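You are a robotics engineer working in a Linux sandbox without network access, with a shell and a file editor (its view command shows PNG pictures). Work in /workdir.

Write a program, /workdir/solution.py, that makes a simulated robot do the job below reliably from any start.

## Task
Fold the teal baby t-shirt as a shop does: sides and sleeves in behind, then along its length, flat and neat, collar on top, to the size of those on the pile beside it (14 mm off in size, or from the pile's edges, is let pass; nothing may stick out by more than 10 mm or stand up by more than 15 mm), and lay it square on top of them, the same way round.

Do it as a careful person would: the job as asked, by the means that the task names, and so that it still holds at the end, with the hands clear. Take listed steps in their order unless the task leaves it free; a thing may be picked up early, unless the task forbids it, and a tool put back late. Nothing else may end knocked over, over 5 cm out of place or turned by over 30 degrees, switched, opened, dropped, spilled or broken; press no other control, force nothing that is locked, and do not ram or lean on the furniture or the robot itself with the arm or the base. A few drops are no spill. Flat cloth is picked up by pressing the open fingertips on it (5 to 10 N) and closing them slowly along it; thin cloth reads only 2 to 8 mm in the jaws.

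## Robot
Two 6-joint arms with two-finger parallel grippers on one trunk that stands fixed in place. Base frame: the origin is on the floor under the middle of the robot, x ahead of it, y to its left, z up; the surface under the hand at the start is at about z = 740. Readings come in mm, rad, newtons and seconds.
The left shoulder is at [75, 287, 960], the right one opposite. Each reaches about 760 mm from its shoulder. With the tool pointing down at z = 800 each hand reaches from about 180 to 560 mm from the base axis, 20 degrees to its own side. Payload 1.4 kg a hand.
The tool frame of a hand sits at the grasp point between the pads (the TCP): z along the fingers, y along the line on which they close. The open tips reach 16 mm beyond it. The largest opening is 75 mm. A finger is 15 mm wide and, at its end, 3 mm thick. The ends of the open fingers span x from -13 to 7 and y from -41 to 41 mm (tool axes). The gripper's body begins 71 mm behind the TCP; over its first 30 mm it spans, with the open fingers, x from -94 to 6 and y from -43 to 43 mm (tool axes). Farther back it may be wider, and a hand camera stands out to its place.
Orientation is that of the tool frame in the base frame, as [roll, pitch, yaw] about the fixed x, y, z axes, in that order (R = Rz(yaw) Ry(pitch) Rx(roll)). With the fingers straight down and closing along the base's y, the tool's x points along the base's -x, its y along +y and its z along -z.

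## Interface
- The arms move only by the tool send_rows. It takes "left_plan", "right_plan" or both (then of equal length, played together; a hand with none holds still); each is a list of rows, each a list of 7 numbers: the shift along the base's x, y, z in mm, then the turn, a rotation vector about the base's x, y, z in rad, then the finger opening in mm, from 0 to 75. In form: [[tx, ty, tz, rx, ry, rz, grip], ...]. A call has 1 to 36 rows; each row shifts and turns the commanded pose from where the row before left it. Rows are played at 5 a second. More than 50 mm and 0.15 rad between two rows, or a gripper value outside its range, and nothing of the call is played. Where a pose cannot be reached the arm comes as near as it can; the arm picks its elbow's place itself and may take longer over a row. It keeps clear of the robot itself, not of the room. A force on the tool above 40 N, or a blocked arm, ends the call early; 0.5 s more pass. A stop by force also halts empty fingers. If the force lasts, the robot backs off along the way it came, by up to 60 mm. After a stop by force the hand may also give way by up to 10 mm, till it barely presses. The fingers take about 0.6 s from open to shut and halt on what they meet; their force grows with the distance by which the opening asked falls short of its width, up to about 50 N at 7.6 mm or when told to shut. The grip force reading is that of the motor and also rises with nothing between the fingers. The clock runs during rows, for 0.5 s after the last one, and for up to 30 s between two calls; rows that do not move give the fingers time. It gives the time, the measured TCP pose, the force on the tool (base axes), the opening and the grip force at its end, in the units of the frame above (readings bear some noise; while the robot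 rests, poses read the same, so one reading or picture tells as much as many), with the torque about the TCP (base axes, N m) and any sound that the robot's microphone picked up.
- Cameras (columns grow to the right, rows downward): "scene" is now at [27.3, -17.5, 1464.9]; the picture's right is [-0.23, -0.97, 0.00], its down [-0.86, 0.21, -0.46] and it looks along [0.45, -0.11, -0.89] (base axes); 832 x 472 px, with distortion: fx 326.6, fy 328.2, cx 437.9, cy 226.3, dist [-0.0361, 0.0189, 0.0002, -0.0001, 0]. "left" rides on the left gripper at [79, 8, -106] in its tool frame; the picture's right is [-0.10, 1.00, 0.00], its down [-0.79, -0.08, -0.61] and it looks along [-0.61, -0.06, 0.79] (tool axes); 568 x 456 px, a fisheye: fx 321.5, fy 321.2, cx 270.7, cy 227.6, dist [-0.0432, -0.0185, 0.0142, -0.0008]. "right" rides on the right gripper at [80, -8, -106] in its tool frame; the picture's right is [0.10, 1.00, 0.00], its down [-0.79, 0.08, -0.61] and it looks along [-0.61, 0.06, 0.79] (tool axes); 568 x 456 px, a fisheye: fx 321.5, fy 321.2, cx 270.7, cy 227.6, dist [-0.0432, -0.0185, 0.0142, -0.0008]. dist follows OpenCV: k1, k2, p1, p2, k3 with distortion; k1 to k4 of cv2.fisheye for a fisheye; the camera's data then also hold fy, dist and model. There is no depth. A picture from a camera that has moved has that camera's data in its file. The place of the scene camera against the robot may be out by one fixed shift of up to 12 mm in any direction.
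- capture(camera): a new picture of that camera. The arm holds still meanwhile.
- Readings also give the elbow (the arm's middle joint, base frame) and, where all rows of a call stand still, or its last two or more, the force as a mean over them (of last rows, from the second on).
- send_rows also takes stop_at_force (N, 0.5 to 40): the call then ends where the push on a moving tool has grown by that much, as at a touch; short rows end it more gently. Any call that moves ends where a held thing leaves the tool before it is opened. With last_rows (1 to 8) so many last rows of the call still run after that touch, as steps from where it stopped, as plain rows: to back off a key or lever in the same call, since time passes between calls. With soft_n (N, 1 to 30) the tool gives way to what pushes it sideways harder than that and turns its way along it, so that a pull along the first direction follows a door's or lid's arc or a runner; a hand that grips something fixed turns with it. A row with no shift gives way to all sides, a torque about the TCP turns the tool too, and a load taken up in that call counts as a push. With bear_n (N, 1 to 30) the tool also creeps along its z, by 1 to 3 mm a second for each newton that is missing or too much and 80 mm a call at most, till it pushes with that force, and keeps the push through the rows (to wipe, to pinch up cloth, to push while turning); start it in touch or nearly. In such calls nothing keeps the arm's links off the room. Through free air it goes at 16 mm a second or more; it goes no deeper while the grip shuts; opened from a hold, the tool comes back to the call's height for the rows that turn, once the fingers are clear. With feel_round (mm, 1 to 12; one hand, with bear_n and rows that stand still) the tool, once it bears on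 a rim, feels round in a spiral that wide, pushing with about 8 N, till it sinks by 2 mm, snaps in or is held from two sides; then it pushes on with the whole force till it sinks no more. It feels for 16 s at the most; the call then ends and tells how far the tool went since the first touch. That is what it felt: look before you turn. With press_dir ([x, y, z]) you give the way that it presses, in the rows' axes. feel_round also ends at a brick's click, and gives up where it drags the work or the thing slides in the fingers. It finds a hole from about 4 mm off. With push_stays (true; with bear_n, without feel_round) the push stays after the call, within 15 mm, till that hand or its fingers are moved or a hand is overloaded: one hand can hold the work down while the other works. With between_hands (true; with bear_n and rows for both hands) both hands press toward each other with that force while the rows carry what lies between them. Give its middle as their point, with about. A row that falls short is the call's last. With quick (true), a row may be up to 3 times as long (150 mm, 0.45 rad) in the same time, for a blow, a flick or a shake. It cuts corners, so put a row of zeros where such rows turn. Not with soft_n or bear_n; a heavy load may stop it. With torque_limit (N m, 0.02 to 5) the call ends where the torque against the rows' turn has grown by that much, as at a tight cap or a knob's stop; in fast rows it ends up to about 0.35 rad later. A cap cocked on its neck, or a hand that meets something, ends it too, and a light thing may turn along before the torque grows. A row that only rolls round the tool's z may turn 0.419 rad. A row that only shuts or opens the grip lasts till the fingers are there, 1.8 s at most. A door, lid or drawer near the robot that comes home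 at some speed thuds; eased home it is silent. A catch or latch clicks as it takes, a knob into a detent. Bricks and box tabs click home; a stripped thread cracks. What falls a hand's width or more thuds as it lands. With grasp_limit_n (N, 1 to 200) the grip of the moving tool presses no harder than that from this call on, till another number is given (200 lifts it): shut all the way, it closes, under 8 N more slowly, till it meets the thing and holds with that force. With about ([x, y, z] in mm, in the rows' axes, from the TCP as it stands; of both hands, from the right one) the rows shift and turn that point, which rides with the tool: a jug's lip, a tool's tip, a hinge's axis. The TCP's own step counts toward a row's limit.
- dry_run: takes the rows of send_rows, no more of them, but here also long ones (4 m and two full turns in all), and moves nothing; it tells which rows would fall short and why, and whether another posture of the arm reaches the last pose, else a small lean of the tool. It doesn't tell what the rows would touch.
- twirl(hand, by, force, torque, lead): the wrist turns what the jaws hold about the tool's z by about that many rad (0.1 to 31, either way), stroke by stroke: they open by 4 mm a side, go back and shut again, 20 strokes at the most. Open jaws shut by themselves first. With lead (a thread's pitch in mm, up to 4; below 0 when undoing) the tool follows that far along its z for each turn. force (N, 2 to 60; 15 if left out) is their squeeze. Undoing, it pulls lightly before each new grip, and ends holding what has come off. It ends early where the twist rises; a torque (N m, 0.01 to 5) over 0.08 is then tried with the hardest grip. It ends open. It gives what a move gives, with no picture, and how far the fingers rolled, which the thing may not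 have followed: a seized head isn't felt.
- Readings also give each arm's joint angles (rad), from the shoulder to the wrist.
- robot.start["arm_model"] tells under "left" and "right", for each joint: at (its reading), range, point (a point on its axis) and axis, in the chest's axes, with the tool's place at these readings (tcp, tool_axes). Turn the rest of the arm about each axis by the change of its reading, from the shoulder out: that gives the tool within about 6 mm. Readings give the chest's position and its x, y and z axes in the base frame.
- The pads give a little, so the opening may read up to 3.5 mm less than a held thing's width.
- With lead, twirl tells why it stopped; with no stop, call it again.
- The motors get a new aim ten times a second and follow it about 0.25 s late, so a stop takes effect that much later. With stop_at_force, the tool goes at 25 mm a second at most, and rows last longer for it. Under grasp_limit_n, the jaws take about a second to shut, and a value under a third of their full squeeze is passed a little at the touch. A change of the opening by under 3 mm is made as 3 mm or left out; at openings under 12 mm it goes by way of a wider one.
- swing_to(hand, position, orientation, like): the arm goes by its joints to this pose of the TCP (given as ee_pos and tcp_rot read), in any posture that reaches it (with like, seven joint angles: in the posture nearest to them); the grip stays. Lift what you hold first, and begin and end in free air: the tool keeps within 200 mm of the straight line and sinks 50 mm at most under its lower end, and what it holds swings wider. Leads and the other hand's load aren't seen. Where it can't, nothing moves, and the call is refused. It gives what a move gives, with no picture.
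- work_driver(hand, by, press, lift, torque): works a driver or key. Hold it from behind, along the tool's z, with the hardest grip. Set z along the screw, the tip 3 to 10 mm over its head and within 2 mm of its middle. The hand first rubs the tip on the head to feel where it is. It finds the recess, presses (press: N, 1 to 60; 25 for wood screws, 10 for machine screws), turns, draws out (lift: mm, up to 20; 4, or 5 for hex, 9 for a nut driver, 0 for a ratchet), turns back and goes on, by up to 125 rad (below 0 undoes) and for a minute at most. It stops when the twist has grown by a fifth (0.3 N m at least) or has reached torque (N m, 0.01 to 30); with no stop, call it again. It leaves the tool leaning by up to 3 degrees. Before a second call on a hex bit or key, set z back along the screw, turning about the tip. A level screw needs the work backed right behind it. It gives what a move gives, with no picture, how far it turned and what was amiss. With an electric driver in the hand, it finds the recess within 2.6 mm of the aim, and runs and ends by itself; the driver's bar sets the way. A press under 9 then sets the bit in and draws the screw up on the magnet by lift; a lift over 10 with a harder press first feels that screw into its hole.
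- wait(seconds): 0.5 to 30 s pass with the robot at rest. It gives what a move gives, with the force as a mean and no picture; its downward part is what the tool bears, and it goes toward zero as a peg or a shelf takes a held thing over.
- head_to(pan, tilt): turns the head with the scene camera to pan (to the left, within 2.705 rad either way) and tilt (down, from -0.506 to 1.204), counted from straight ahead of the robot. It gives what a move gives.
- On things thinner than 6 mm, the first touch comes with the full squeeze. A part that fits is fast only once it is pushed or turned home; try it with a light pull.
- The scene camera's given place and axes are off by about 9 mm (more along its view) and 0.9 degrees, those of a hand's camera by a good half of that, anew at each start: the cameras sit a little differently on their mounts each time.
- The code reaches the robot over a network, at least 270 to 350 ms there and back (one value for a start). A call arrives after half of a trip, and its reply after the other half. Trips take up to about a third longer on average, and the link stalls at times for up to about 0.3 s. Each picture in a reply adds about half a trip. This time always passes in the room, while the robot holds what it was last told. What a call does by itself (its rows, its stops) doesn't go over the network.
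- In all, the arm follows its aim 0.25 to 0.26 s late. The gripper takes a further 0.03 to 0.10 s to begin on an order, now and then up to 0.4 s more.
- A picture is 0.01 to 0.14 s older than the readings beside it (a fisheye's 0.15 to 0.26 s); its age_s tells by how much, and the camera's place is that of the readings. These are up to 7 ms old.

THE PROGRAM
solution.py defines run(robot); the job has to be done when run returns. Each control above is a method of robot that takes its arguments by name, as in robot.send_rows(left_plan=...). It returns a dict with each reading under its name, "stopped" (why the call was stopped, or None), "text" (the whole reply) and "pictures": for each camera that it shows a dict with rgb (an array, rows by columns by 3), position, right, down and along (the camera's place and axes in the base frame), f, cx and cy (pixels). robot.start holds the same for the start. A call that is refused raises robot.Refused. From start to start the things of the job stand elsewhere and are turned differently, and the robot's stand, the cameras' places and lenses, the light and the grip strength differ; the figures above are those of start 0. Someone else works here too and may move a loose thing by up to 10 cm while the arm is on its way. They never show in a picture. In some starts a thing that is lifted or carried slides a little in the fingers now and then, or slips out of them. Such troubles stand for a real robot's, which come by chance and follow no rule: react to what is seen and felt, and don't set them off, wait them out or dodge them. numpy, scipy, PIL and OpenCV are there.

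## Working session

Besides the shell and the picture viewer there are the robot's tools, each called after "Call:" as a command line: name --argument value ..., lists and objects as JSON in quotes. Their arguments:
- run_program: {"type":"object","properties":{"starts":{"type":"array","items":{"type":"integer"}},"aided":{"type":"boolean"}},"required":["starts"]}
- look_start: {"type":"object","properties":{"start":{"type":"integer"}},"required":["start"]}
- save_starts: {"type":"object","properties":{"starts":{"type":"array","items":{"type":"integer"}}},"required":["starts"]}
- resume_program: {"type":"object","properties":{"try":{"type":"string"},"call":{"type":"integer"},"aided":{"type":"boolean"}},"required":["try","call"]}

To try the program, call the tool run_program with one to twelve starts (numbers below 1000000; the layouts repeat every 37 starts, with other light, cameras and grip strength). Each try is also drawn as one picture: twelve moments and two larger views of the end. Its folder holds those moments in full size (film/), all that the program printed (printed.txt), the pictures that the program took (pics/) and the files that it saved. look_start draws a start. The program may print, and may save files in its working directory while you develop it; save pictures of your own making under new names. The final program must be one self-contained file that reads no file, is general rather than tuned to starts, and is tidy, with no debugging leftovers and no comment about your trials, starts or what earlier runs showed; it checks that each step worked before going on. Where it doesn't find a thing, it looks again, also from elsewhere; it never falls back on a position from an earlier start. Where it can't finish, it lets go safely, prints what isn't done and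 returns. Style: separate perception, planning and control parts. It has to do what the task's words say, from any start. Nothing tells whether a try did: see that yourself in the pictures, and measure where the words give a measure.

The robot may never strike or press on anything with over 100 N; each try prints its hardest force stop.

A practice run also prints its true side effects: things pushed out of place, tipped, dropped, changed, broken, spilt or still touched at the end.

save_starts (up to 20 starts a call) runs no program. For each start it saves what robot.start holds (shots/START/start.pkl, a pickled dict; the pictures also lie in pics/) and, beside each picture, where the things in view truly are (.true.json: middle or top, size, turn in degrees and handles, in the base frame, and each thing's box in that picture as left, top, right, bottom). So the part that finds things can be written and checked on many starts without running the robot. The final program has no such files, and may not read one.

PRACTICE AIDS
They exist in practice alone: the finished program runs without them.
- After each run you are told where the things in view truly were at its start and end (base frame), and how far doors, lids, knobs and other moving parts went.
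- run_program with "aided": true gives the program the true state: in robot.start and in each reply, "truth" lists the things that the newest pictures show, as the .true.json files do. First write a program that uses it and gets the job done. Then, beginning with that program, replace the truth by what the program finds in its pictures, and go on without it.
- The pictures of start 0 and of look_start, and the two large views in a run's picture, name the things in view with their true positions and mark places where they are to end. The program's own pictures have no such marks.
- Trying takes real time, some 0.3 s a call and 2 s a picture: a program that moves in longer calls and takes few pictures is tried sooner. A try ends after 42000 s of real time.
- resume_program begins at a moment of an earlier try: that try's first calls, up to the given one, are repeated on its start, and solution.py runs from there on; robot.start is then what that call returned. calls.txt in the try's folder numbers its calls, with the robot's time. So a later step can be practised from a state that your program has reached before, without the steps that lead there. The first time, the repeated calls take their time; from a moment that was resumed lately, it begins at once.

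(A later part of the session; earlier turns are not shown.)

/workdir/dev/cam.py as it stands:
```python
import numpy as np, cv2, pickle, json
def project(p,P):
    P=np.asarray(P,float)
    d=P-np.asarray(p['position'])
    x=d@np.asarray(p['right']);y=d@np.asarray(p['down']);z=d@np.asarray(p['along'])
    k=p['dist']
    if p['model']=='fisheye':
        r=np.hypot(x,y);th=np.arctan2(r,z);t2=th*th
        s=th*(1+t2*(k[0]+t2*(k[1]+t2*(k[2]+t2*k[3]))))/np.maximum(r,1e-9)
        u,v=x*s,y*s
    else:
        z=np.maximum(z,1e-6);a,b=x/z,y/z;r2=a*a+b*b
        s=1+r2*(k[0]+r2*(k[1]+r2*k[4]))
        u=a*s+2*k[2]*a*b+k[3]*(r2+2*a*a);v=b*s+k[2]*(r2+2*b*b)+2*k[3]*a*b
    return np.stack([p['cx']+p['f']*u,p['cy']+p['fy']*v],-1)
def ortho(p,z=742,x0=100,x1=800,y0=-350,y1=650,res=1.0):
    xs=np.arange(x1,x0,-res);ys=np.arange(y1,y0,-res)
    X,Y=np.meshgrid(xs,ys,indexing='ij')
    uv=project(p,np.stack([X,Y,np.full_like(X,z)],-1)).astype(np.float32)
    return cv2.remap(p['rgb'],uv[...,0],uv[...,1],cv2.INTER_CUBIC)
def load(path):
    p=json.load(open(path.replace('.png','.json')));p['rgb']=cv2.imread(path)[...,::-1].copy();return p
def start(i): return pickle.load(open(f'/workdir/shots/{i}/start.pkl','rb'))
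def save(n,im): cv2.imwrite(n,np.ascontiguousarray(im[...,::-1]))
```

```bash
cd /workdir/dev; cat c_kin.py e_ctl.py z_dbg.py z_lay.py
```

```text
SHOULDER = {"left": np.array([60.0, 300.0, 960.0]), "right": np.array([60.0, -300.0, 960.0])}
UPPER_ARM, FOREARM = 264.0, 252.3
HAND_BALLS = np.array([(93, 0, -122, 20), (40, 0, -120, 12), (-45, 0, -141, 36), (-11, 25, -71, 30),
                       (-11, -25, -71, 30), (-73, 30, -79, 26), (-73, -30, -79, 26),
                       (-8, 0, -33, 29), (3, 0, 5, 12)], float)
RADII = np.concatenate([[38, 38, 38, 57, 44, 36, 34, 34, 42, 42], HAND_BALLS[:, 3]])
FORK = np.array([0, 0, 5, 0, 12, 12] + [0] * (len(RADII) - 6))


def dot(a, b):
    return (a * b).sum(-1, keepdims=True)


def units(v):
    return v / np.maximum(np.linalg.norm(v, axis=-1, keepdims=True), 1e-9)


def posture(hand, tips, axes):
    """For many poses: how far the arm is from its joints' limits, and the centres of balls that fill it."""
    x, y, z = axes[:, :, 0], axes[:, :, 1], axes[:, :, 2]
    tcp = tips - axes @ TIP
    knuckle = tcp - 44 * x - 169.9 * z
    out = units((knuckle - SHOULDER[hand]) * [1, 1, 0])
    across = np.cross(UP, out)
    link = units(z - dot(z, across) * across)
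    wrist, shoulder = knuckle - 70.4 * link, SHOULDER[hand] + 20 * out

    def slope(v):
        return np.arctan2(v[:, 2:], dot(v, out))

    span = np.linalg.norm(wrist - shoulder, axis=1, keepdims=True)
    rise = slope(wrist - shoulder) + np.arccos(
        np.clip((UPPER_ARM ** 2 + span ** 2 - FOREARM ** 2) / (2 * UPPER_ARM * span), -1, 1))
    elbow = shoulder + UPPER_ARM * (np.cos(rise) * out + np.sin(rise) * UP)
    pitch = slope(wrist - elbow) - slope(link) - 0.24
    level = units(across - dot(across, z) * z)
    roll = np.arctan2(dot(np.cross(y, level), z), dot(level, y))
    slack = np.hstack([508 - span, span - 110, 200 * (1.52 - abs(pitch)), 200 * (2.02 - abs(roll)),
                       200 * (1.4 - abs(np.arcsin(np.clip(dot(z, across), -1, 1))))]).min(1)
    bulge = np.cross(units(wrist - elbow), across)
    balls = [shoulder + s * (elbow - shoulder) for s in (0.25, 0.5, 0.75, 1)]
    balls += [elbow + s * (wrist - elbow) + b * bulge for s, b in ((0.28, 40), (0.48, 25), (0.65, 15), (0.83, 10))]
    on_hand = tcp[:, None] + np.einsum("nij,kj->nki", axes, HAND_BALLS[:, :3])
    return slack, np.concatenate([np.stack(balls + [wrist, knuckle], 1), on_hand], 1)


class Room:
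    """What the arms keep clear of: the robot's own shelf, the table, the wall and the cupboard on the right."""

    def __init__(self, far, right):
        self.far, self.right = far, right

    def clearance(self, hand, balls):
        x, y, z = np.moveaxis(balls, -1, 0)
        cupboard = np.hypot(np.maximum(self.far - 355 - x, 0), np.maximum(y - self.right + 62, 0))
        furniture = (np.minimum(cupboard - FORK, self.far - x) - RADII).min(1) - 12
        table = (z - TABLE_Z - RADII)[:, :-2].min(1) - 12
        beyond = np.stack([x - 157, abs(y) - 430, abs(z - 830) - 32])
        shelf = np.linalg.norm(np.maximum(beyond, 0), axis=0) + np.minimum(beyond.max(0), 0)
        foot = np.hypot(np.hypot(x - 60, y - SHOULDER[hand][1]), np.maximum(z - 1000, 0)) - 54
        body = (np.minimum(shelf, foot) - RADII)[:, 8:].min(1)
        folded = np.linalg.norm(balls[:, 10:, None] - balls[:, None, :3], axis=3) - RADII[10:, None] - RADII[:3]
        return [furniture, table, body, folded.min((1, 2)) - 5]

    def spare(self, poses):
        """poses: hand -> (tips, angles). The room to spare in mm, a row for each kind of limit."""
        arms = {hand: posture(hand, tips, tool_axes(angles)) for hand, (tips, angles) in poses.items()}
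        spare = [row for hand, (slack, balls) in arms.items() for row in [slack] + self.clearance(hand, balls)]
        if len(arms) == 2:
            apart = np.linalg.norm(arms["left"][1][:, 3:, None] - arms["right"][1][:, None, 3:], axis=3)
            apart = apart - RADII[3:, None] - RADII[3:]
            spare += [apart[:, :7].min((1, 2)) - 26, apart[:, :, :7].min((1, 2)) - 26,
                      apart[:, 7:, 7:].min((1, 2)) - 10]
        return np.array(spare)

    def least_spare(self, paths):
        count = max(len(p) for p in paths.values())
        padded = {h: p + p[-1:] * (count - len(p)) for h, p in paths.items()}
        return self.spare({h: (np.array([q.tip for q in p]), np.array([q.angles for q in p]))
                           for h, p in padded.items()}).min()


class Move:
    """A hand's wished way from one pose to another, and how freely the planner may depart from it."""

    def __init__(self, start, goal, arch=0.0, free_start=(0, 0, 0), free_goal=(0, 0, 0), roam=0.0, way=None):
        self.start, self.goal, self.roam = start, goal, roam
        self.freedom = np.array([free_start, free_goal, (0.3, 0.25, 0.25)], float)
        self.way = arch_way(start.tip, goal.tip, arch) if way is None else np.array(way, float)

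    def at(self, t, x):
        """Tips and angles at the shares t of the way, for each row of departures x."""
        t = np.asarray(t, float)
        length = np.concatenate([[0], np.cumsum(np.linalg.norm(np.diff(self.way, axis=0), axis=1) + 1e-6)])
        tips = np.stack([np.interp(t * length[-1], length, c) for c in self.way.T], -1)
        t = t[None, :, None]
        bump = 4 * t * (1 - t)
        first, last, middle = (self.freedom[k] * x[:, None, 3 * k:3 * k + 3] for k in range(3))
        angles = (1 - t) * (self.start.angles + first) + t * (self.goal.angles + last) + bump * middle
        shift = self.roam * x[:, None, 9:12]
        shift[..., 2] = np.maximum(shift[..., 2], 0)
        return tips + bump * shift, angles


def arch_way(start, goal, height):
    """The way of a held edge over its fold line: short of taut, so that the rest is not dragged along."""
    s = np.linspace(-1, 1, 81)[:, None]
    power = np.where(s < 0, 1.4, 1.6)
    return start + (s + 1) / 2 * (goal - start) + height * (1 - abs(s) ** power) ** (1 / power) * UP


def minimise(residuals, size):
    """Damped Gauss-Newton from the wish itself and, if that stays tight, from the best of some samples."""
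    def descend(x):
        for _ in range(14):
            r = residuals(np.vstack([x, x + 0.02 * np.eye(size)]))
            slope = (r[1:] - r[0]) / 0.02
            steps = np.array([np.linalg.solve(slope @ slope.T + damping * np.eye(size), -slope @ r[0])
                              for damping in (0, 3, 30, 300)])
            tries = x + np.vstack([steps, 0.4 * steps])
            costs = (residuals(tries) ** 2).sum(1)
            if costs.min() > 0.99 * (r[0] ** 2).sum() - 1e-3:
                return (r[0] ** 2).sum(), x
            x = tries[np.argmin(costs)]
        return costs.min(), x

    best = descend(np.zeros(size))
    if best[0] > 12:
        samples = np.random.default_rng(0).normal(size=(120, size))
        seeds = samples[np.argsort((residuals(samples) ** 2).sum(1))[:2]]
        best = min([best] + [descend(x) for x in seeds], key=lambda found: found[0])
    return best[1]


def plan_moves(room, moves, step=45.0, hover=0.0, still=None):
    """Paths for hands that move together, each from its first pose to its last, at most step mm a row."""
    checks = np.linspace(0, 1, 15)

    def residuals(x):
        poses = {}
        for k, (hand, move) in enumerate(moves.items()):
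            tips, angles = move.at(np.append(checks, [0, 1]), x[:, 12 * k:12 * k + 12])
            if hover:
                tips[:, -2:, 2] += hover
                angles[:, -2, 2] *= 0.3
            poses[hand] = tips.reshape(-1, 3), angles.reshape(-1, 3)
        for hand, pose in (still or {}).items():
            poses.setdefault(hand, tuple(np.tile(v, (len(x) * (len(checks) + 2), 1)) for v in (pose.tip, pose.angles)))
        spare = room.spare(poses).T.reshape(len(x), -1)
        return np.hstack([x, np.minimum(spare - 8, 0) / 4])

    x = minimise(residuals, 12 * len(moves))
    for count in range(2, 100):
        t = np.linspace(0, 1, count + 1)
        t = 0.7 * t + 0.3 * (3 * t ** 2 - 2 * t ** 3)
        ways = [move.at(t, x[None, 12 * k:12 * k + 12]) for k, move in enumerate(moves.values())]
        if all(np.linalg.norm(np.diff(tips[0], axis=0), axis=1).max() <= step
               and np.linalg.norm(np.diff(angles[0], axis=0), axis=1).max() <= 0.135 for tips, angles in ways):
            break
    return {hand: [Pose(*pose, move.goal.grip) for pose in zip(tips[0], angles[0])]
            for (hand, move), (tips, angles) in zip(moves.items(), ways)}


def line(start, goal, step=45.0, least=1):
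    turn = np.linalg.norm(goal.angles - start.angles)
    count = max(least, int(np.ceil(max(np.linalg.norm(goal.tip - start.tip) / step, turn / 0.135))))
    return [start.toward(goal, (k + 1) / count) for k in range(count)]


class Trouble(Exception):
    """A step did not go as planned."""


class Arms:
    """Plays paths of poses and keeps track of where the hands were told to be."""

    def __init__(self, robot):
        self.robot, self.reading = robot, robot.start
        self.aim = {h: self.pose(h) for h in HANDS}
        self.room = None

    def pose(self, hand):
        axes = Rotation.from_euler("xyz", self.reading[hand + "_tcp_rot"]).as_matrix()
        return Pose(self.reading[hand + "_ee_pos"] + axes @ TIP, tool_angles(axes), min(75.0, self.opening(hand)))

    def opening(self, hand):
        return float(self.reading[hand + "_opening"])

    def play(self, paths, **options):
        """True if all rows were played; otherwise the aims are set to where the hands are."""
        dense = {h: [self.aim[h]] for h in paths}
        for k in range(max(len(p) for p in paths.values())):
            goals = {h: p[min(k, len(p) - 1)] for h, p in paths.items()}
            count = max(len(line(dense[h][-1], g, 47.0)) for h, g in goals.items())
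            for h, g in goals.items():
                dense[h] += line(dense[h][-1], g, 47.0, count)
        rows = {h: [np.concatenate([b.tcp - a.tcp, turn_between(a.axes, b.axes), [np.clip(b.grip, 0, 75)]]).tolist()
                    for a, b in zip(p, p[1:])] for h, p in dense.items()}
        for first in range(0, len(dense[next(iter(paths))]) - 1, 36):
            self.reading = self.robot.send_rows(**{h + "_plan": r[first:first + 36] for h, r in rows.items()}, **options)
            for h, p in dense.items():
                self.aim[h] = p[min(first + 36, len(p) - 1)]
            DBG.call(self, dense, options)  # DEV
            if self.reading["stopped"] or "out of reach" in self.reading["text"]:
                for h in paths:
                    self.aim[h] = self.pose(h).moved(grip=self.aim[h].grip)
                return False
        return True

    def route(self, goals, starts=None):
        """Free paths to these poses; a hand without a goal is kept clear of."""
        starts = starts or self.aim
        paths = plan_moves(self.room, {h: Move(starts[h], goals[h], roam=45.0) for h in goals}, still=self.aim)
        DBG.spare(self.room, paths)  # DEV
        return {h: paths[h][1:] for h in goals}


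class Dbg:
    def __init__(s):
        s.f = open('log.txt', 'w'); s.t0 = time.time(); s.n = 0; s.t = 0; s.arms = None
    def p(s, *a):
        print(*[np.round(x, 1) if isinstance(x, (np.ndarray, float)) else x for x in a], file=s.f, flush=True)
    def call(s, arms, paths, options):
        r = arms.reading; s.arms = arms
        s.k = getattr(s, 'k', 0); out = '  t%.1f w%.0f n%d %s' % (r['time_s'], time.time() - s.t0, max(map(len, paths.values())), ','.join(options))
        for h in paths:
            m = arms.pose(h); a = arms.aim[h]
            out += ' |%s tip %s err %s r%s F %s op %.1f' % (h[0], m.tip.round(0), (m.tip - a.tip).round(1), (turn_between(a.axes, m.axes) / DEG).round(0), np.round(r[h + '_force']), arms.opening(h))
        print(out.replace('. ', ' ').replace('.]', ']').replace('  ', ' '), r['stopped'] or '', file=s.f, flush=True)
        extra = [l for l in r['text'].split('\n') if not l.startswith(('left', 'right', 'time', 'chest', 'head'))]
        extra += [l for l in r['text'].split('\n') if 'reach' in l]
        if any(extra): s.p('     ', str(extra)[:400])
    def spare(s, room, paths):
        a = room.spare({h: (np.array([q.tip for q in p]), np.array([q.angles for q in p])) for h, p in paths.items()})
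        i, j = np.unravel_index(a.argmin(), a.shape)
        names = [h[0] + n for h in paths for n in ('Reach', 'Furn', 'Table', 'Body', 'Fold')] + ['AA', 'AA', 'HH']
        if a.min() < 3: s.p('   route spare', round(a.min()), names[i], '%d/%d' % (j, a.shape[1]))
    def truth(s, r, tag=''):
        for t in r.get('truth', []):
            if 'teal' in t['name']:
                s.p('   TRUE', tag, str({k: v for k, v in t.items() if k not in ('name', 'box', 'corners')}).replace('.0', ''))
            if 'yellow' in t['name']:
                s.p('   TRUE pile', t['centre'], t['yaw'])
    def snap(s, robot, cam, tag, arms=None):
        r = robot.capture(camera=cam)
        s.keep(r, cam, tag, arms or s.arms)
        return r
    def keep(s, r, cam, tag, arms):
        import pickle
        s.n += 1
        with open('snap_%02d_%s_%s.pkl' % (s.n, tag, cam), 'wb') as f:
            pickle.dump(dict(pic=r['pictures'][cam], truth=r.get('truth'), reading={k: v for k, v in (arms.reading if arms else {}).items() if k not in ('pictures', 'text')}), f)


DBG = Dbg()


LAYOUTS = {0: [453, -36], 1: [377, 37], 2: [362, -51], 3: [417, 7], 4: [396, -8], 5: [533, 102], 6: [424, 41], 7: [437, 53], 8: [411, 52], 9: [362, 3], 10: [418, 49], 11: [364, -22], 12: [466, 46], 13: [462, -11], 14: [460, -58], 15: [456, -61], 16: [465, 84], 17: [420, -5], 18: [423, 45], 19: [435, 55], 20: [497, 29], 21: [435, -53], 22: [381, -70], 23: [533, 48], 24: [488, 102], 25: [511, -9], 26: [444, 42], 27: [362, -53], 28: [403, 0], 29: [417, -7], 30: [522, 39], 31: [395, -51], 32: [389, 5], 33: [457, -99], 34: [455, -63], 35: [361, -45], 36: [455, 48]}
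```

```bash
cd /workdir/dev; cat x_exp.py
```

```text
PARK = {"left": Pose([265, 420, 965], [30 * DEG, 0, 0], 40), "right": Pose([205, -235, 975], [0, 4 * DEG, 0], 40)}
AREA = (100, -420), (880, 650)
PILE_TOP = 40.0
WORLD = Frame((0, 0), 0)
DOWN = dict(bear_n=6, press_dir=[0, 0, -1])


def must(ok):
    if not ok:
        raise Trouble('stopped')


def reflect(point, a, b):
    along = unit(np.subtract(b, a))
    d = np.subtract(point, a)
    return a + 2 * (d @ along) * along - d


def fold_way(here, flat, goal, arch):
    way = arch_way(flat, goal, arch)
    return np.vstack([here, way[np.argmin(np.linalg.norm(way - here, axis=1)) + 3:]])


class Grab:
    """The fingertips press beside each other; the inner one, at the spot, makes this share of the closing."""

    def __init__(self, spot, inward, yaw, lean, opening, share, least=0.0, tilt=0.0):
        self.spot, self.yaw, self.lean = np.array(spot, float), yaw, lean
        self.opening, self.share, self.least, self.tilt = opening, share, least, tilt
        self.sense = np.sign(closing_line([yaw]) @ inward)

    @property
    def inward(self):
        return np.append(self.sense * closing_line([self.yaw]), 0)

    def closing(self):
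        grips = np.linspace(self.opening, 0, int(self.opening / 5.2) + 1)
        return [Pose(at_height(self.spot, 0) - self.inward * (grip / 2 + 1.5 + self.share * (self.opening - grip)),
                     [self.yaw, self.lean, self.sense * self.tilt], grip) for grip in grips]


class Job:
    def __init__(self, robot):
        self.robot, self.arms = robot, Arms(robot)
        self.bias = {h: np.zeros(3) for h in HANDS}
        self.offsets = {h: [] for h in HANDS}
        self.aligned = set()
        self.lift = 0.0

    def at(self, hand, xy, height):
        return at_height(xy, height) + self.bias[hand]

    def plan(self, moves, step=45.0, hover=0.0):
        return plan_moves(self.arms.room, moves, step, hover, self.arms.aim)

    def scene(self, tag):
        r = DBG.snap(self.robot, 'scene', tag, self.arms); DBG.truth(r, tag)
        view = View(r['pictures']['scene'])
        view.place[2] += self.lift
        return view

    def shirt(self, tag, height=3):
        return TopView(self.scene(tag), *AREA, height).outlines(is_teal)[0]

    def survey(self):
        self.robot.head_to(pan=0.2, tilt=1.05)
        self.arms.room = Room(900, -600)
        must(self.arms.play(self.arms.route(PARK)))
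        view = self.scene('start')
        shirt = TopView(view, *AREA, 3).outlines(is_teal)[0]
        fit = match(SHIRT, shirt.rim(), Frame(shirt.centre - [178, 0], 0), 30, 0.6, 0.2)
        self.lift = (fit.scale - 1) * (view.place[2] - TABLE_Z)
        view.place[2] += self.lift
        top = TopView(view, *AREA, 3)
        shirt = top.outlines(is_teal)[0]
        self.F = match(SHIRT, shirt.rim(), Frame(shirt.centre - 178 * fit.frame.u, fit.frame.angle), 20, 0.1).frame
        self.edges = np.array(table_edges(top, shirt.centre))
        self.arms.room = Room(*self.edges)
        self.find_pile(view)
        DBG.p('lift', self.lift, 'F', self.F.origin, self.F.angle / DEG, 'edges', self.edges, 'pile', self.P.origin, self.P.angle / DEG)

    def find_pile(self, view):
        pile = TopView(view, *AREA, PILE_TOP - 8).outlines(is_yellow)[0]
        self.P = match(FOLDED, (pile.points, pile.normals), Frame(pile.centre, 0), 10, 0.8).frame

    def hand_view(self, hand, tag):
        r = DBG.snap(self.robot, hand, tag, self.arms)
        view, pose = View(r['pictures'][hand]), self.arms.pose(hand)
        offset = view.fingertip_offset(pose)
        DBG.p('   offset', hand, offset)
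        if offset is not None:
            self.offsets[hand].append(offset)
        if self.offsets[hand]:
            view.place += np.median(self.offsets[hand], 0) @ view.axes[:2]
        return view, pose

    def align(self, hand, shape, frame, spot, colour=is_teal, height=3, tag='hover'):
        view, pose = self.hand_view(hand, tag)
        top = TopView(view, pose.tip[:2] - 140, pose.tip[:2] + 140, height + self.bias[hand][2])
        seen = top.outlines(colour)[0]
        if colour is is_yellow:
            seen.clear[:] = top.colour(seen.points + 6 * seen.normals)[:, 0] > 0.55 * np.median(top.colour(seen.points - 6 * seen.normals)[:, 0])
        fit = match(shape, seen.rim(pose.tip[:2], 115), Frame(frame.origin + self.bias[hand][:2], frame.angle), 50, 0.15, 0.05)
        bias = fit.frame.world(frame.local(spot)) - spot
        DBG.p('   align', tag, hand, bias, 'turn', (fit.frame.angle - frame.angle) / DEG, 'share', round(fit.share * 100), 'scale', round(fit.scale * 100))
        if tag == 'press':
            return
        self.bias[hand][:2] = bias
        if not self.aligned:
            self.bias[other(hand)] = self.bias[hand].copy()
            self.arms.room = Room(*(self.edges + self.bias[hand][:2]))
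        self.aligned.add(hand)

    def hover(self, poses, height):
        way = self.arms.route({h: p.moved(self.bias[h] + (height + 22) * UP) for h, p in poses.items()})
        must(self.arms.play({h: way[h] + [p.moved(self.bias[h] + height * UP)] * 2 for h, p in poses.items()}))

    def touch(self, hand):
        arms = self.arms
        p = arms.aim[hand]
        for _ in range(2):
            arms.play({hand: line(arms.aim[hand], p.moved([0, 0, -27]), 1.5)}, stop_at_force=9)
            if p.tip[2] - arms.aim[hand].tip[2] > 3:
                break
        return arms.aim[hand].tip[2]

    def take(self, grabs, shape, frame, height=23, rim=3, thick=1.5):
        arms = self.arms
        self.hover({h: g.closing()[0] for h, g in grabs.items()}, height)
        for h, g in grabs.items():
            self.align(h, shape, frame, g.spot, height=rim)
        must(arms.play({h: [g.closing()[0].moved(self.bias[h] + z * UP) for z in (height - 2, height - 6, thick + 9)] for h, g in grabs.items()}))
        todo = dict(grabs)
        for again in range(2):
            paths = {}
            for h, g in todo.items():
                self.bias[h][2] = self.touch(h) - TABLE_Z - thick
                if not again:
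                    self.align(h, shape, frame, g.spot, height=rim, tag='press')
                c = [p.moved(self.bias[h] + thick * UP) for p in g.closing()]
                paths[h] = c[:1] * 4 + c[1:] + [c[-1].moved(0.3 * g.inward)]
            ok = arms.play(paths, **DOWN)
            for h in todo:
                z = arms.pose(h).tip[2]
                self.bias[h][2] = z - TABLE_Z - thick
                if ok:
                    arms.aim[h].tip[2] = z - 6
                DBG.snap(self.robot, h, 'shut')
                DBG.p('PINCH', h, again, ok, arms.opening(h), round(grabs[h].lean / DEG))
            todo = {h: g for h, g in todo.items() if not g.least <= arms.opening(h) < 18}
            if again or not todo:
                break
            paths = {}
            for h, g in todo.items():
                paths[h] = [p.moved(self.bias[h] + (thick + 1) * UP) for p in g.closing()[-2::-2]]
                g.tilt -= 3 * DEG
                g.spot += 2 * g.inward[:2]
                paths[h] += [g.closing()[0].moved(self.bias[h] + z * UP) for z in (16, 16, 9)]
            must(arms.play(paths))

    def let_go(self, grabs, opening=22, tag='over', out=13, rise=3):
        first, moves = {}, {}
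        for h, g in grabs.items():
            DBG.snap(self.robot, h, tag)
            Q = self.arms.aim[h]
            y = g.sense * Q.axes[:, 1]
            d = unit(y * [1, 1, 0])
            first[h] = [Q.moved(-y * (a - 4) / 2 + d * b, a) for a, b in ((opening * .55, opening * .18), (opening, opening * .4))]
            way = [first[h][-1].tip + d * a + b * UP for a, b in ((0, 0), (out * .75, rise), (out, rise + 11), (out - 6, 42))]
            moves[h] = Move(first[h][-1], Pose(way[-1], Q.angles * [1, 1, .7], opening), 0, (0, 0, 0), (.1, .3, .5), way=way)
        away = self.plan(moves, 14); DBG.spare(self.arms.room, away)
        way = self.arms.route({h: PARK[h] for h in grabs}, {h: away[h][-1] for h in grabs})
        if not self.arms.play({h: first[h] + away[h][1:] + way[h] for h in grabs}):
            must(self.arms.play(self.arms.route({h: PARK[h] for h in grabs})))

    def slide(self, seen):
        arms, F = self.arms, self.F
        h = 'left' if F.origin[1] > -20 else 'right'
        far = 212 - (F.origin[0] + self.bias['left'][0]) + 70 * abs(np.sin(F.angle))
        if far < 3:
            return seen
        start = Pose(at_height(F.world([322, 0]), 0), [F.angle, 10 * DEG, 0], 24)
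        shift = np.append(F.u * (far + 5), 0)
        path = self.plan({h: Move(start.moved(self.bias[h]), start.moved(self.bias[h] + shift), 0, (.3, .4, 0), (.3, .4, 0))}, 15, 40)[h]
        start = Pose(start.tip, path[-1].angles, 24)
        DBG.p('slide', h, far, start.angles / DEG)
        self.hover({h: start}, 14)
        self.touch(h)
        p = arms.aim[h]
        if arms.play({h: [p] * 4 + line(p, p.moved(shift), 10)}, bear_n=4, press_dir=[0, 0, -1]):
            arms.aim[h].tip[2] = arms.pose(h).tip[2] - 6
        up = arms.aim[h].moved([0, 0, 35])
        must(arms.play({h: [up] + arms.route({h: PARK[h]}, {h: up})[h]}))
        seen = self.shirt('slid', 5)
        fit = match(STRIP, seen.rim(), Frame(F.origin + F.u * far, F.angle), 50, .2)
        DBG.p('slid', F.local(fit.frame.origin), (fit.frame.angle - F.angle) / DEG, fit.share * 100)
        self.F = fit.frame
        return seen

    def cuff_move(self, hand, F, grab=None):
        k, v = SIDE[hand], V
        opening, inside, share = v['cuff']
        uv = np.array([v['cu'], k * (173 + (v['cu'] - 193) * .507)]) + (opening + inside + 3) * np.array([.375, -k * .927])
        end = reflect(uv, np.array([0, k * v['hemv']]), np.array([336, k * v['shv']]))
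        slant = np.arctan2(v['shv'] - v['hemv'], 336)
        first = self.arms.aim[hand].angles if grab else np.array([F.angle + k * 22 * DEG, 0, 0])
        flat, goal = self.at(hand, F.world(uv + [0, k * opening * share]), 0), self.at(hand, F.world(end - np.array(v['test']) * [1, k]), 17)
        here = self.arms.aim[hand].tip if grab else flat
        last = [2 * F.angle - first[0] + 2 * k * slant, 0, k * 18 * DEG]
        move = Move(Pose(here, first, 0), Pose(goal, last, 0), 0, (0, 0, 0) if grab else (.15, .4, 0), (.12, .4, .3),
                    way=fold_way(here, flat, goal, v['arch'] * np.linalg.norm(uv - end)))
        path = self.plan({hand: move}, 28, 0 if grab else 45)[hand]
        if not grab:
            DBG.p('cuff', hand, 'spare', self.arms.room.least_spare({hand: path}), np.round(path[0].angles / DEG), np.round(path[-1].angles / DEG))
        return path, Grab(F.world(uv), -k * F.v, *path[0].angles[:2], opening, share, 2.45)

    def sides(self):
        arms, F = self.arms, self.F
        for h in HANDS:
            grab = self.cuff_move(h, F)[1]
            self.take({h: grab}, SHIRT, F)
            must(arms.play({h: self.cuff_move(h, F, grab)[0][1:]}))
            self.scene('held')
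            if any(V['test']):
                p = arms.aim[h]
                must(arms.play({h: line(p, p.moved(np.append(F.u * V['test'][0] + SIDE[h] * F.v * V['test'][1], 0)), 7)}))
                self.scene('held2')
            self.let_go({h: grab}, out=V['sweep'])
            seen = self.shirt('folded', 5)
            half = np.vstack([STRIP[STRIP[:, 1] > 0], SHIRT[SHIRT[:, 1] < 0]]) if h == 'left' else STRIP
            G = match(half, seen.rim(), F, 30, .2).frame
            DBG.p('drift', F.local(G.origin), F.local(G.world([350, 0])), 'widths', str(self.widths(seen, G).round().tolist()))
            F = G
        self.F = F
        return seen

    def widths(self, seen, F):
        uv = F.local(seen.points)
        return np.array([[(k * uv[abs(uv[:, 0] - u) < 8, 1]).max(initial=0) for u in (16, 100, 180, 250, 320)] for k in (1, -1)])

    def length(self, seen):
        arms, F = self.arms, self.F
        w = self.widths(seen, F)[:, 0]
        opening, inside, share = V['hemp']
        foot = opening + inside + 3
        uv = {h: np.array([foot, SIDE[h] * (w[i] - V['hin'])]) for i, h in enumerate(HANDS)}
        wish = {h: np.array([F.angle - SIDE[h] * 90 * DEG, 30 * DEG, 0]) for h in HANDS}
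        moves = {}
        for h in HANDS:
            p = Pose(self.at(h, F.world(uv[h] - [opening / 2, 0]), 0), wish[h], 0)
            moves[h] = Move(p, p.moved([0, 0, 45]), 0, (.12, .15, 0), (.12, .15, 0))
        paths = self.plan(moves)
        DBG.p('hem spare', arms.room.least_spare(paths), [np.round(p[0].angles / DEG) for p in paths.values()])
        grabs = {h: Grab(F.world(uv[h]), F.u, *paths[h][0].angles[:2], opening, share, 2.45) for h in HANDS}
        self.take(grabs, seen.points, WORLD, 26, thick=3)
        back = np.mean([arms.aim[h].tip[0] for h in HANDS]) - 255
        span = V['hem'] - 2 * foot
        moves = {}
        for h in HANDS:
            p = arms.aim[h]; q = p.tip + np.append(-back * F.u, .41 * span)
            moves[h] = Move(p, Pose(q, wish[h], 0), 0, (0, 0, 0), (.15, .2, .3), way=[p.tip, p.tip + [0, 0, 25], q])
        paths = self.plan(moves, 30); DBG.spare(arms.room, paths)
        must(arms.play({h: p[1:] + p[-1:] for h, p in paths.items()}))
        seen = self.shirt('drawn', 5)
        guess = Frame(F.origin - (back + 70) * F.u, F.angle)
        G = match(STRIP, seen.rim(guess.world([354, 0]), 170), guess, 50, .15).frame
        DBG.p('drawn', back, F.local(G.origin), (G.angle - F.angle) / DEG, [arms.opening(h) for h in HANDS])
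        F = self.F = G
        for h in HANDS:
            p = arms.aim[h]
            flat, goal = self.at(h, F.world(uv[h]), 0), self.at(h, F.world([V['hem'] - foot, uv[h][1]]), 24)
            last = [F.angle - SIDE[h] * 90 * DEG, 30 * DEG, -grabs[h].sense * 15 * DEG]
            moves[h] = Move(p, Pose(goal, last, 0), 0, (0, 0, 0), (.15, .2, .4), way=fold_way(p.tip, flat, goal, .45 * span))
        paths = self.plan(moves, 32, 20); DBG.p('length spare', arms.room.least_spare(paths), [np.round(p[-1].angles / DEG) for p in paths.values()])
        must(arms.play({h: p[1:] for h, p in paths.items()}))
        self.scene('hemheld')
        self.let_go(grabs, 26, out=V['sweep'])

    def packet(self, tag, angle, height):
        view = self.scene(tag)
        seen = TopView(view, *AREA, height).outlines(is_teal)[0]
        (x, y), _, a = cv2.minAreaRect(seen.points.astype(np.float32))
        K = Frame((x, y), angle + (a * DEG - angle + np.pi / 4) % (np.pi / 2) - np.pi / 4)
        size = np.ptp(K.local(seen.points), axis=0)
        DBG.p('packet', K.origin, K.angle / DEG, size)
        return view, seen, K, size

    def carry(self):
        arms, h = self.arms, 'left'
        view, seen, K, size = self.packet('packet', self.F.angle, 12)
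        self.find_pile(view); P = self.P
        deep, tilt, share = V['pack']
        d0, yaw0, m, yaw1, width = K.u, K.angle - np.pi / 2, -P.u, P.angle + np.pi / 2, size[0]
        reach, hang = width / 2 - deep, width - deep
        spot, end = K.origin - d0 * reach, P.origin + m * reach
        sense = np.sign(closing_line([yaw0]) @ d0)
        p = Pose(self.at(h, spot - d0 * 20, 4), [yaw0, 0, 0], 0)
        first = self.plan({h: Move(p, p.moved([0, 0, 50]), 0, (.05, .3, 0), (.05, .3, 0))})[h][0].angles
        grab = Grab(spot, d0, *first[:2], deep + 8, share, 2.0, tilt * DEG)

        def lay():
            way = [self.at(h, end - m * back, PILE_TOP + up) for back, up in
                   ((hang + 35, hang - 12), (hang - 5, hang - 22), (90, 84), (50, 40), (25, 18), (0, 11))]
            yaw = yaw1 + first[0] - yaw0
            move = Move(Pose(way[0], [yaw, first[1], -sense * 10 * DEG], 0), Pose(way[-1], [yaw, first[1], -sense * V['tilt'] * DEG], 0), 0, (.06, .2, .4), (.04, .2, .4), way=way)
            path = self.plan({h: move}, 22, 20)[h]
            DBG.p('lay spare', arms.room.least_spare({h: path}), np.round(first / DEG), np.round(path[0].angles / DEG), np.round(path[-1].angles / DEG))
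            return path

        keep = self.bias[h].copy()
        last = lay()[-1]
        self.hover({h: Pose(last.tip - keep, last.angles * [1, 1, .7], 44)}, 28)
        self.align(h, FOLDED, P, end, is_yellow, PILE_TOP - 8)
        path = lay()
        self.bias[h] = keep
        must(arms.play({h: [arms.aim[h].moved([-10, 0, 40])]}))
        self.take({h: grab}, seen.points, WORLD, 40, 10, 6)
        p = arms.aim[h]
        way = [p.tip + np.append(d0 * a, b) for a, b in ((0, 0), (0, 20), (hang * .25, hang * .6), (hang * .55, hang + 10), (hang * .55, hang + 50))]
        up = self.plan({h: Move(p, Pose(way[-1], p.angles * [1, 1, 0], 0), 0, (0, 0, 0), (.2, .2, .3), way=way)}, 28)[h]
        must(arms.play({h: up[1:]}))
        self.scene('hang'); DBG.snap(self.robot, 'left', 'hang')
        over = self.plan({h: Move(up[-1], path[0].moved([0, 0, 32]), roam=30)}, 30)[h]; DBG.spare(arms.room, {h: over})
        watch = Pose([max(P.origin[0] - 120, 290), P.origin[1] - 400, 880], [42 * DEG, 35 * DEG, 0], 75)
        must(arms.play({h: over[1:] + line(over[-1], path[0], 16)}))
        must(arms.play({'right': line(arms.aim['right'], watch)}))
        DBG.snap(self.robot, 'right', 'above')
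        must(arms.play({h: path[1:]}))
        DBG.snap(self.robot, 'right', 'laid'); self.scene('laid')
        self.let_go({h: grab}, 36, out=deep - 4)
        DBG.snap(self.robot, 'right', 'end')
        must(arms.play(arms.route(PARK)))
        view, seen, K, size = self.packet('end', P.angle, PILE_TOP + 12)
        DBG.p('RESULT', P.local(K.origin), (K.angle - P.angle) / DEG, size)
        self.hover({h: Pose(self.at(h, P.origin - [30, 0], 0), [P.angle * .5, 10 * DEG, 0], 75)}, 130)
        DBG.snap(self.robot, h, 'top')


V = dict(cu=224, hemv=70, shv=84, arch=.45, sweep=28, hin=17, hem=344, tilt=42, cuff=(28, 4, .4), hemp=(32, 4, .3), pack=(34, 2, .1), test=(0, 0))
VAR = {0: {}, 2: dict(test=(0, -12), pack=(26, 2, .1)), 3: dict(test=(12, 0), pack=(42, 2, .1), cuff=(32, 6, .5)), 12: dict(test=(-12, 0), pack=(26, 5, .1), cuff=(24, 4, .2)),
       24: dict(test=(0, -12), pack=(42, 0, .5), hemp=(38, 4, .3)), 6: dict(test=(12, 0), cuff=(24, 4, .5), pack=(34, 0, .5)), 23: dict(tilt=30, sweep=16),
       11: dict(test=(0, -12), hemp=(26, 4, .3), tilt=50), 1: dict(test=(-12, 0), cuff=(32, 4, .2), hemp=(32, -10, .1)), 14: dict(arch=.52, hemp=(32, -10, .1), tilt=30),
       30: dict(test=(12, 0), cu=212, sweep=36), 9: dict(cu=212, arch=.52, sweep=16)}


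def run(robot):
    t = {x['name']: x for x in robot.start['truth']}
    c = np.array(t['teal baby t-shirt']['centre'][:2])
    V.update(VAR.get(min(LAYOUTS, key=lambda i: np.linalg.norm(c - LAYOUTS[i])), {})); DBG.p(V)
    job = Job(robot)
    try:
        job.survey()
        job.length(job.slide(job.sides()))
        job.carry()
    except Exception as e:
        import traceback
        DBG.p(traceback.format_exc()); print('failed', repr(e))
```

View /workdir/start0/pics/000_scene.png

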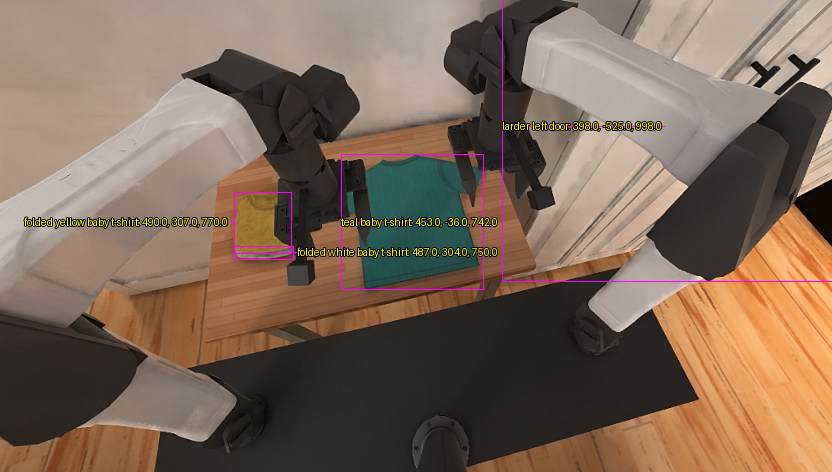

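```bash
cd /workdir; cat dev/show.py dev/lib.py dev/fake.py dev/mk.sh; for s in 1 2 11 14; do echo == $s; tail -n 9 runs/011_start$s/log.txt | cut -c1-220; done
```

```text
"""show.py RUN PATTERN [starts] : mosaics of snapshots"""
import sys,glob
from cam import *
def snaps(run,s,pat): return sorted(glob.glob(f'/workdir/runs/{run}_start{s}/snap_*{pat}*.pkl'))
def L(f): return pickle.load(open(f,'rb'))
def teal(x):
    for t in x.get('truth') or []:
        if 'teal' in t['name']: return t
def gam(im,g=.75): return (255*(im/255.)**g).astype(np.uint8)
def lab(im,t):
    im=np.ascontiguousarray(im);cv2.putText(im,t,(3,14),0,.5,(255,255,255),1,cv2.LINE_AA);return im
def top(f,w=300,h=420,res=1.2,c=None,z=745):
    x=L(f);c=c if c is not None else teal(x)['centre']
    return lab(gam(ortho(x['pic'],z,c[0]-h/2-10,c[0]+h/2-10,c[1]-w/2,c[1]+w/2,res)),f.split('start',1)[1].replace('/snap','')[:-10])
def hand(f,crop=(90,400,110,470),s=1):
    im=L(f)['pic']['rgb'][::-1,::-1][crop[0]:crop[1],crop[2]:crop[3]]
    return lab(gam(cv2.resize(im,None,fx=s,fy=s,interpolation=cv2.INTER_AREA)),f.split('start',1)[1].replace('/snap','')[:-4])
def mosaic(rows,name='/workdir/dev/m.png'):
    H=[max(i.shape[0] for i in r) for r in rows if r];rows=[r for r in rows if r];W=max(sum(i.shape[1] for i in r) for r in rows)
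    M=np.zeros((sum(H),W,3),np.uint8);y=0
    for r,h in zip(rows,H):
        x=0
        for i in r: M[y:y+i.shape[0],x:x+i.shape[1]]=i;x+=i.shape[1]
        y+=h
    save(name,M)
import os
for f in ('a_geom.py','b_see.py','c_kin.py'): exec(open('/workdir/dev/'+f).read())
from show import *
LAY={int(k):v for k,v in json.load(open('/workdir/dev/layouts.json')).items()}
np.set_printoptions(precision=1,suppress=True,linewidth=200)
def rpose(r,h):
    ax=Rotation.from_euler('xyz',r[h+'_tcp_rot']).as_matrix();return Pose(r[h+'_ee_pos']+ax@TIP,tool_angles(ax),r[h+'_opening'])
def tv_im(tv,polys=(),pts=()):
    im=np.ascontiguousarray(gam(tv.rgb.clip(0,255)))
    for p,c in polys: cv2.polylines(im,[np.round((p-tv.low)*16).astype(np.int32)],True,c,1,cv2.LINE_AA,4)
    for p,c in pts:
        for q in np.atleast_2d(p): cv2.circle(im,tuple(int(v) for v in np.round(q-tv.low)),1,c,-1)
    return np.ascontiguousarray(im.transpose(1,0,2)[::-1,::-1])
"""Kinematic stand-in with crude cloth and pictures: checks row limits, reach, and that the program runs through."""
from lib import *
import sys
Rot=Rotation
class Refused(Exception): pass
def cloud(shape):
    lo=shape.min(0);m=np.zeros((np.ptp(shape,axis=0)+2).astype(int)[::-1],np.uint8);cv2.fillPoly(m,[np.round(shape-lo).astype(np.int32)],1)
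    return np.argwhere(m)[:,::-1]+lo
class Fake:
    Refused=Refused
    def __init__(s,i):
        s.start=start(i);s.l=l=LAY[i]
        s.start['truth']=json.load(open(f'/workdir/shots/{i}/pics/000_scene.true.json'))['things']
        s.r=dict(s.start); s.t=0
        s.p={h:np.array(s.r[h+'_ee_pos']) for h in HANDS};s.R={h:Rot.from_euler('xyz',s.r[h+'_tcp_rot']) for h in s.p};s.g={h:75 for h in s.p}
        s.c=Frame(l['hem'],l['ang']).world(cloud(SHIRT));s.y=Frame(l['pile'],l['pang']).world(cloud(FOLDED));s.hold={};s.z=3;s.folds=0;s.worst=(99,)
        s.room=Room(l['pivot'][0]+337,l['pivot'][1]+75);s.calls=0;s.hook=None
    def tip(s,h): return s.p[h]+s.R[h].as_matrix()@TIP
    def out(s):
        r=dict(s.r);r['time_s']=s.t;r['text']='';r['stopped']=None;s.calls+=1
        for h in s.p: r[h+'_ee_pos']=s.p[h]+[0,0,max(742-s.tip(h)[2],0)];r[h+'_tcp_rot']=s.R[h].as_euler('xyz');r[h+'_opening']=max(s.g[h],3.5 if h in s.hold else 0);r[h+'_force']=[0,0,0]
        if s.hook: s.hook(s)
        return r
    def cloth(s,was):
        for h in HANDS:
            t=s.tip(h)
            if s.g[h]<1 and h not in s.hold and t[2]<800 and np.linalg.norm(s.c-t[:2],axis=1).min()<10: s.hold[h]=dict(at=t[:2].copy(),high=False,yaw=tool_angles(s.R[h].as_matrix())[0])
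        for h,k in s.hold.items(): k['high']|=s.tip(h)[2]>785
        low=[h for h,k in s.hold.items() if not k['high'] and np.linalg.norm(s.tip(h)[:2]-was[h][:2])>.5 and abs(s.tip(h)[2]-was[h][2])<6]
        if low and s.folds!=2:
            d=np.mean([s.tip(h)[:2]-was[h][:2] for h in low],0);s.c+=d
            for k in s.hold.values(): k['at']+=d
        if s.folds==2 and len(s.hold)==2:
            t=np.mean([s.tip(h) for h in HANDS],0);a=np.mean([k['at'] for k in s.hold.values()],0);u=unit(s.c.mean(0)-a);H=t[2]-740
            d=(a-t[:2])@u+H*H/260
            if d>0 and H<128: 
                s.c-=d*u
                for k in s.hold.values(): k['at']-=d*u
        done=[h for h in s.hold if s.g[h]>8]
        if done:
            a=np.mean([s.hold[h]['at'] for h in done],0);b=np.mean([s.tip(h)[:2] for h in done],0)
            if s.hold[done[0]]['high']:
                if s.folds<3:
                    n=unit(b-a);d=(s.c-(a+b)/2)@n+3.5;s.c=s.c-2*np.minimum(d,0)[:,None]*n+(d<0)[:,None]*7*n*np.minimum(-d/15,1)[:,None]
                else:
                    n=closing_line([s.hold[done[0]]['yaw']]);e=s.c-a;e-=2*(e@n)[:,None]*n
                    s.c=Frame(b,tool_angles(s.R[done[0]].as_matrix())[0]-s.hold[done[0]]['yaw']).world(e);s.z=52
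                s.folds+=1
            for h in done: del s.hold[h]
    def send_rows(s,left_plan=None,right_plan=None,**k):
        q=3 if k.get('quick') else 1
        if left_plan and right_plan: assert len(left_plan)==len(right_plan)
        n=len(left_plan or right_plan);assert 1<=n<=36
        for j in range(n):
            was={h:s.tip(h) for h in HANDS}
            for h,pl in(('left',left_plan),('right',right_plan)):
                if pl is None: continue
                r=pl[j];assert np.linalg.norm(r[:3])<=50*q and np.linalg.norm(r[3:6])<=.15*q and 0<=r[6]<=75,(h,r)
                s.p[h]=s.p[h]+r[:3];s.R[h]=Rot.from_rotvec(r[3:6])*s.R[h];s.g[h]=r[6]
            if k.get('stop_at_force') and any(pl and s.tip(h)[2]<742 for h,pl in(('left',left_plan),('right',right_plan))):
                s.t+=j*.2+.85;return dict(s.out(),stopped='touch')
            s.cloth(was)
            a=s.room.spare({h:(s.tip(h)[None],tool_angles(s.R[h].as_matrix())[None]) for h in HANDS})[:,0]
            names=[h[0]+m for h in HANDS for m in('Reach','Furn','Table','Body','Fold')]+['AA','AA','HH']
            s.worst=min(s.worst,(round(a.min()),names[a.argmin()],round(s.t),j))
        if k.get('bear_n'):
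            for h,pl in(('left',left_plan),('right',right_plan)):
                if pl and s.folds==2 and abs(s.g[h]-24)<.1: s.c+=np.sum(pl,0)[:2]
            for h,pl in(('left',left_plan),('right',right_plan)):
                if pl: s.p[h][2]+=736-s.tip(h)[2]+abs(s.R[h].as_matrix()[2,1])*s.g[h]/2
        s.t+=n*.2+.85;return s.out()
    def head_to(s,**k): s.t+=1.5;return s.out()
    def wait(s,seconds): s.t+=seconds;return s.out()
    def capture(s,camera):
        s.t+=.4;p=dict(s.start['pictures'][camera]);p['dist']=np.zeros(5)
        if camera=='scene':
            a=np.array([np.cos(.2)*np.cos(1.05),np.sin(.2)*np.cos(1.05),-np.sin(1.05)]);r=np.array([np.sin(.2),-np.cos(.2),0]);p.update(along=a,right=r,down=np.cross(a,r),position=np.array([28,0,1465.]))
        else:
            R=s.R[camera].as_matrix();k=SIDE[camera]
            p.update(position=s.p[camera]+R@[79,8*k,-106],right=R@[-.1*k,.995,0],down=R@[-.79,-.08*k,-.61],along=R@[-.61,-.06*k,.79])
        H,W=p['rgb'].shape[:2];u,v=np.meshgrid((np.arange(W)-p['cx'])/p['f'],(np.arange(H)-p['cy'])/p['fy'])
        if camera!='scene': r=np.hypot(u,v)+1e-9;u,v=u*np.tan(r)/r,v*np.tan(r)/r
        d=p['along']+u[...,None]*p['right']+v[...,None]*p['down'];im=np.full((H,W,3),120,np.uint8)
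        def hit(z): return p['position'][:2]+d[...,:2]*((740+z-p['position'][2])/np.minimum(d[...,2],-1e-3))[...,None]
        x=hit(0);im[(x[...,0]<s.room.far)&(x[...,1]>s.room.right)&(x[...,1]<s.room.right+750)]=(135,100,72)
        for pts,z,c in((s.y,32,(140,118,48)),(s.c,s.z,(30,80,80))):
            m=np.zeros((1400,1400),np.uint8);q=np.round(pts+[0,500]).astype(int).clip(0,1399);m[q[:,1],q[:,0]]=1;m=cv2.morphologyEx(m,cv2.MORPH_CLOSE,np.ones((3,3),np.uint8))
            im[cv2.remap(m,(hit(z)+[0,500]).astype(np.float32),None,cv2.INTER_NEAREST)>0]=c
        if camera=='scene': im[hit(122)[...,0]<157]=35
        else:
            for k in(1,-1): cv2.fillPoly(im,[np.round(project(p,s.p[camera]+np.array([(x,k*(s.g[camera]/2+y),z) for x,y,z in[(6,0,11),(6,2.5,11),(6,25,-55),(-8,0,-50)]])@R.T)).astype(np.int32)],(50,50,50))
        p['rgb']=im
        return dict(pictures={camera:p},truth=s.start['truth'],stopped=None,text='')
if __name__=='__main__':
    for i in sys.argv[1:]:
        os.makedirs('/tmp/fk/'+i,exist_ok=True);os.chdir('/tmp/fk/'+i);os.system('rm -f snap*')
        g={};exec(compile(open('/workdir/solution.py').read(),'/workdir/solution.py','exec'),g);f=Fake(int(i));t0=time.process_time();g['run'](f)
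        P=Frame(f.l['pile'],f.l['pang']);q=P.local(f.c)
        print(i,'t %.0f cpu %.0f'%(f.t,time.process_time()-t0),'worst',f.worst,'box',q.min(0).round(),q.max(0).round(),flush=True)
#!/bin/bash
cd /workdir/dev; cat "$@" > ../solution.py; python3 -m py_compile ../solution.py && echo built; date
== 1
    self.take(grabs, seen.points, WORLD, 26, thick=3)
    ~~~~~~~~~^^^^^^^^^^^^^^^^^^^^^^^^^^^^^^^^^^^^^^^^
  File "solution.py", line 646, in take
    must(arms.play({h: [g.closing()[0].moved(self.bias[h] + z * UP) for z in (height - 2, height - 6, thick + 9)] for h, g in grabs.items()}))
    ~~~~^^^^^^^^^^^^^^^^^^^^^^^^^^^^^^^^^^^^^^^^^^^^^^^^^^^^^^^^^^^^^^^^^^^^^^^^^^^^^^^^^^^^^^^^^^^^^^^^^^^^^^^^^^^^^^^^^^^^^^^^^^^^^^^^^^^^^^
  File "solution.py", line 524, in must
    raise Trouble('stopped')
<run_path>.Trouble: stopped

== 2
    self.take(grabs, seen.points, WORLD, 26, thick=3)
    ~~~~~~~~~^^^^^^^^^^^^^^^^^^^^^^^^^^^^^^^^^^^^^^^^
  File "solution.py", line 673, in take
    must(arms.play(paths))
    ~~~~^^^^^^^^^^^^^^^^^^
  File "solution.py", line 524, in must
    raise Trouble('stopped')
<run_path>.Trouble: stopped

== 11
    job.carry()
    ~~~~~~~~~^^
  File "solution.py", line 830, in carry
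    must(arms.play({h: [arms.aim[h].moved([-10, 0, 40])]}))
    ~~~~^^^^^^^^^^^^^^^^^^^^^^^^^^^^^^^^^^^^^^^^^^^^^^^^^^^
  File "solution.py", line 524, in must
    raise Trouble('stopped')
<run_path>.Trouble: stopped

== 14
    self.take(grabs, seen.points, WORLD, 26, thick=3)
    ~~~~~~~~~^^^^^^^^^^^^^^^^^^^^^^^^^^^^^^^^^^^^^^^^
  File "solution.py", line 646, in take
    must(arms.play({h: [g.closing()[0].moved(self.bias[h] + z * UP) for z in (height - 2, height - 6, thick + 9)] for h, g in grabs.items()}))
    ~~~~^^^^^^^^^^^^^^^^^^^^^^^^^^^^^^^^^^^^^^^^^^^^^^^^^^^^^^^^^^^^^^^^^^^^^^^^^^^^^^^^^^^^^^^^^^^^^^^^^^^^^^^^^^^^^^^^^^^^^^^^^^^^^^^^^^^^^^
  File "solution.py", line 524, in must
    raise Trouble('stopped')
<run_path>.Trouble: stopped
```

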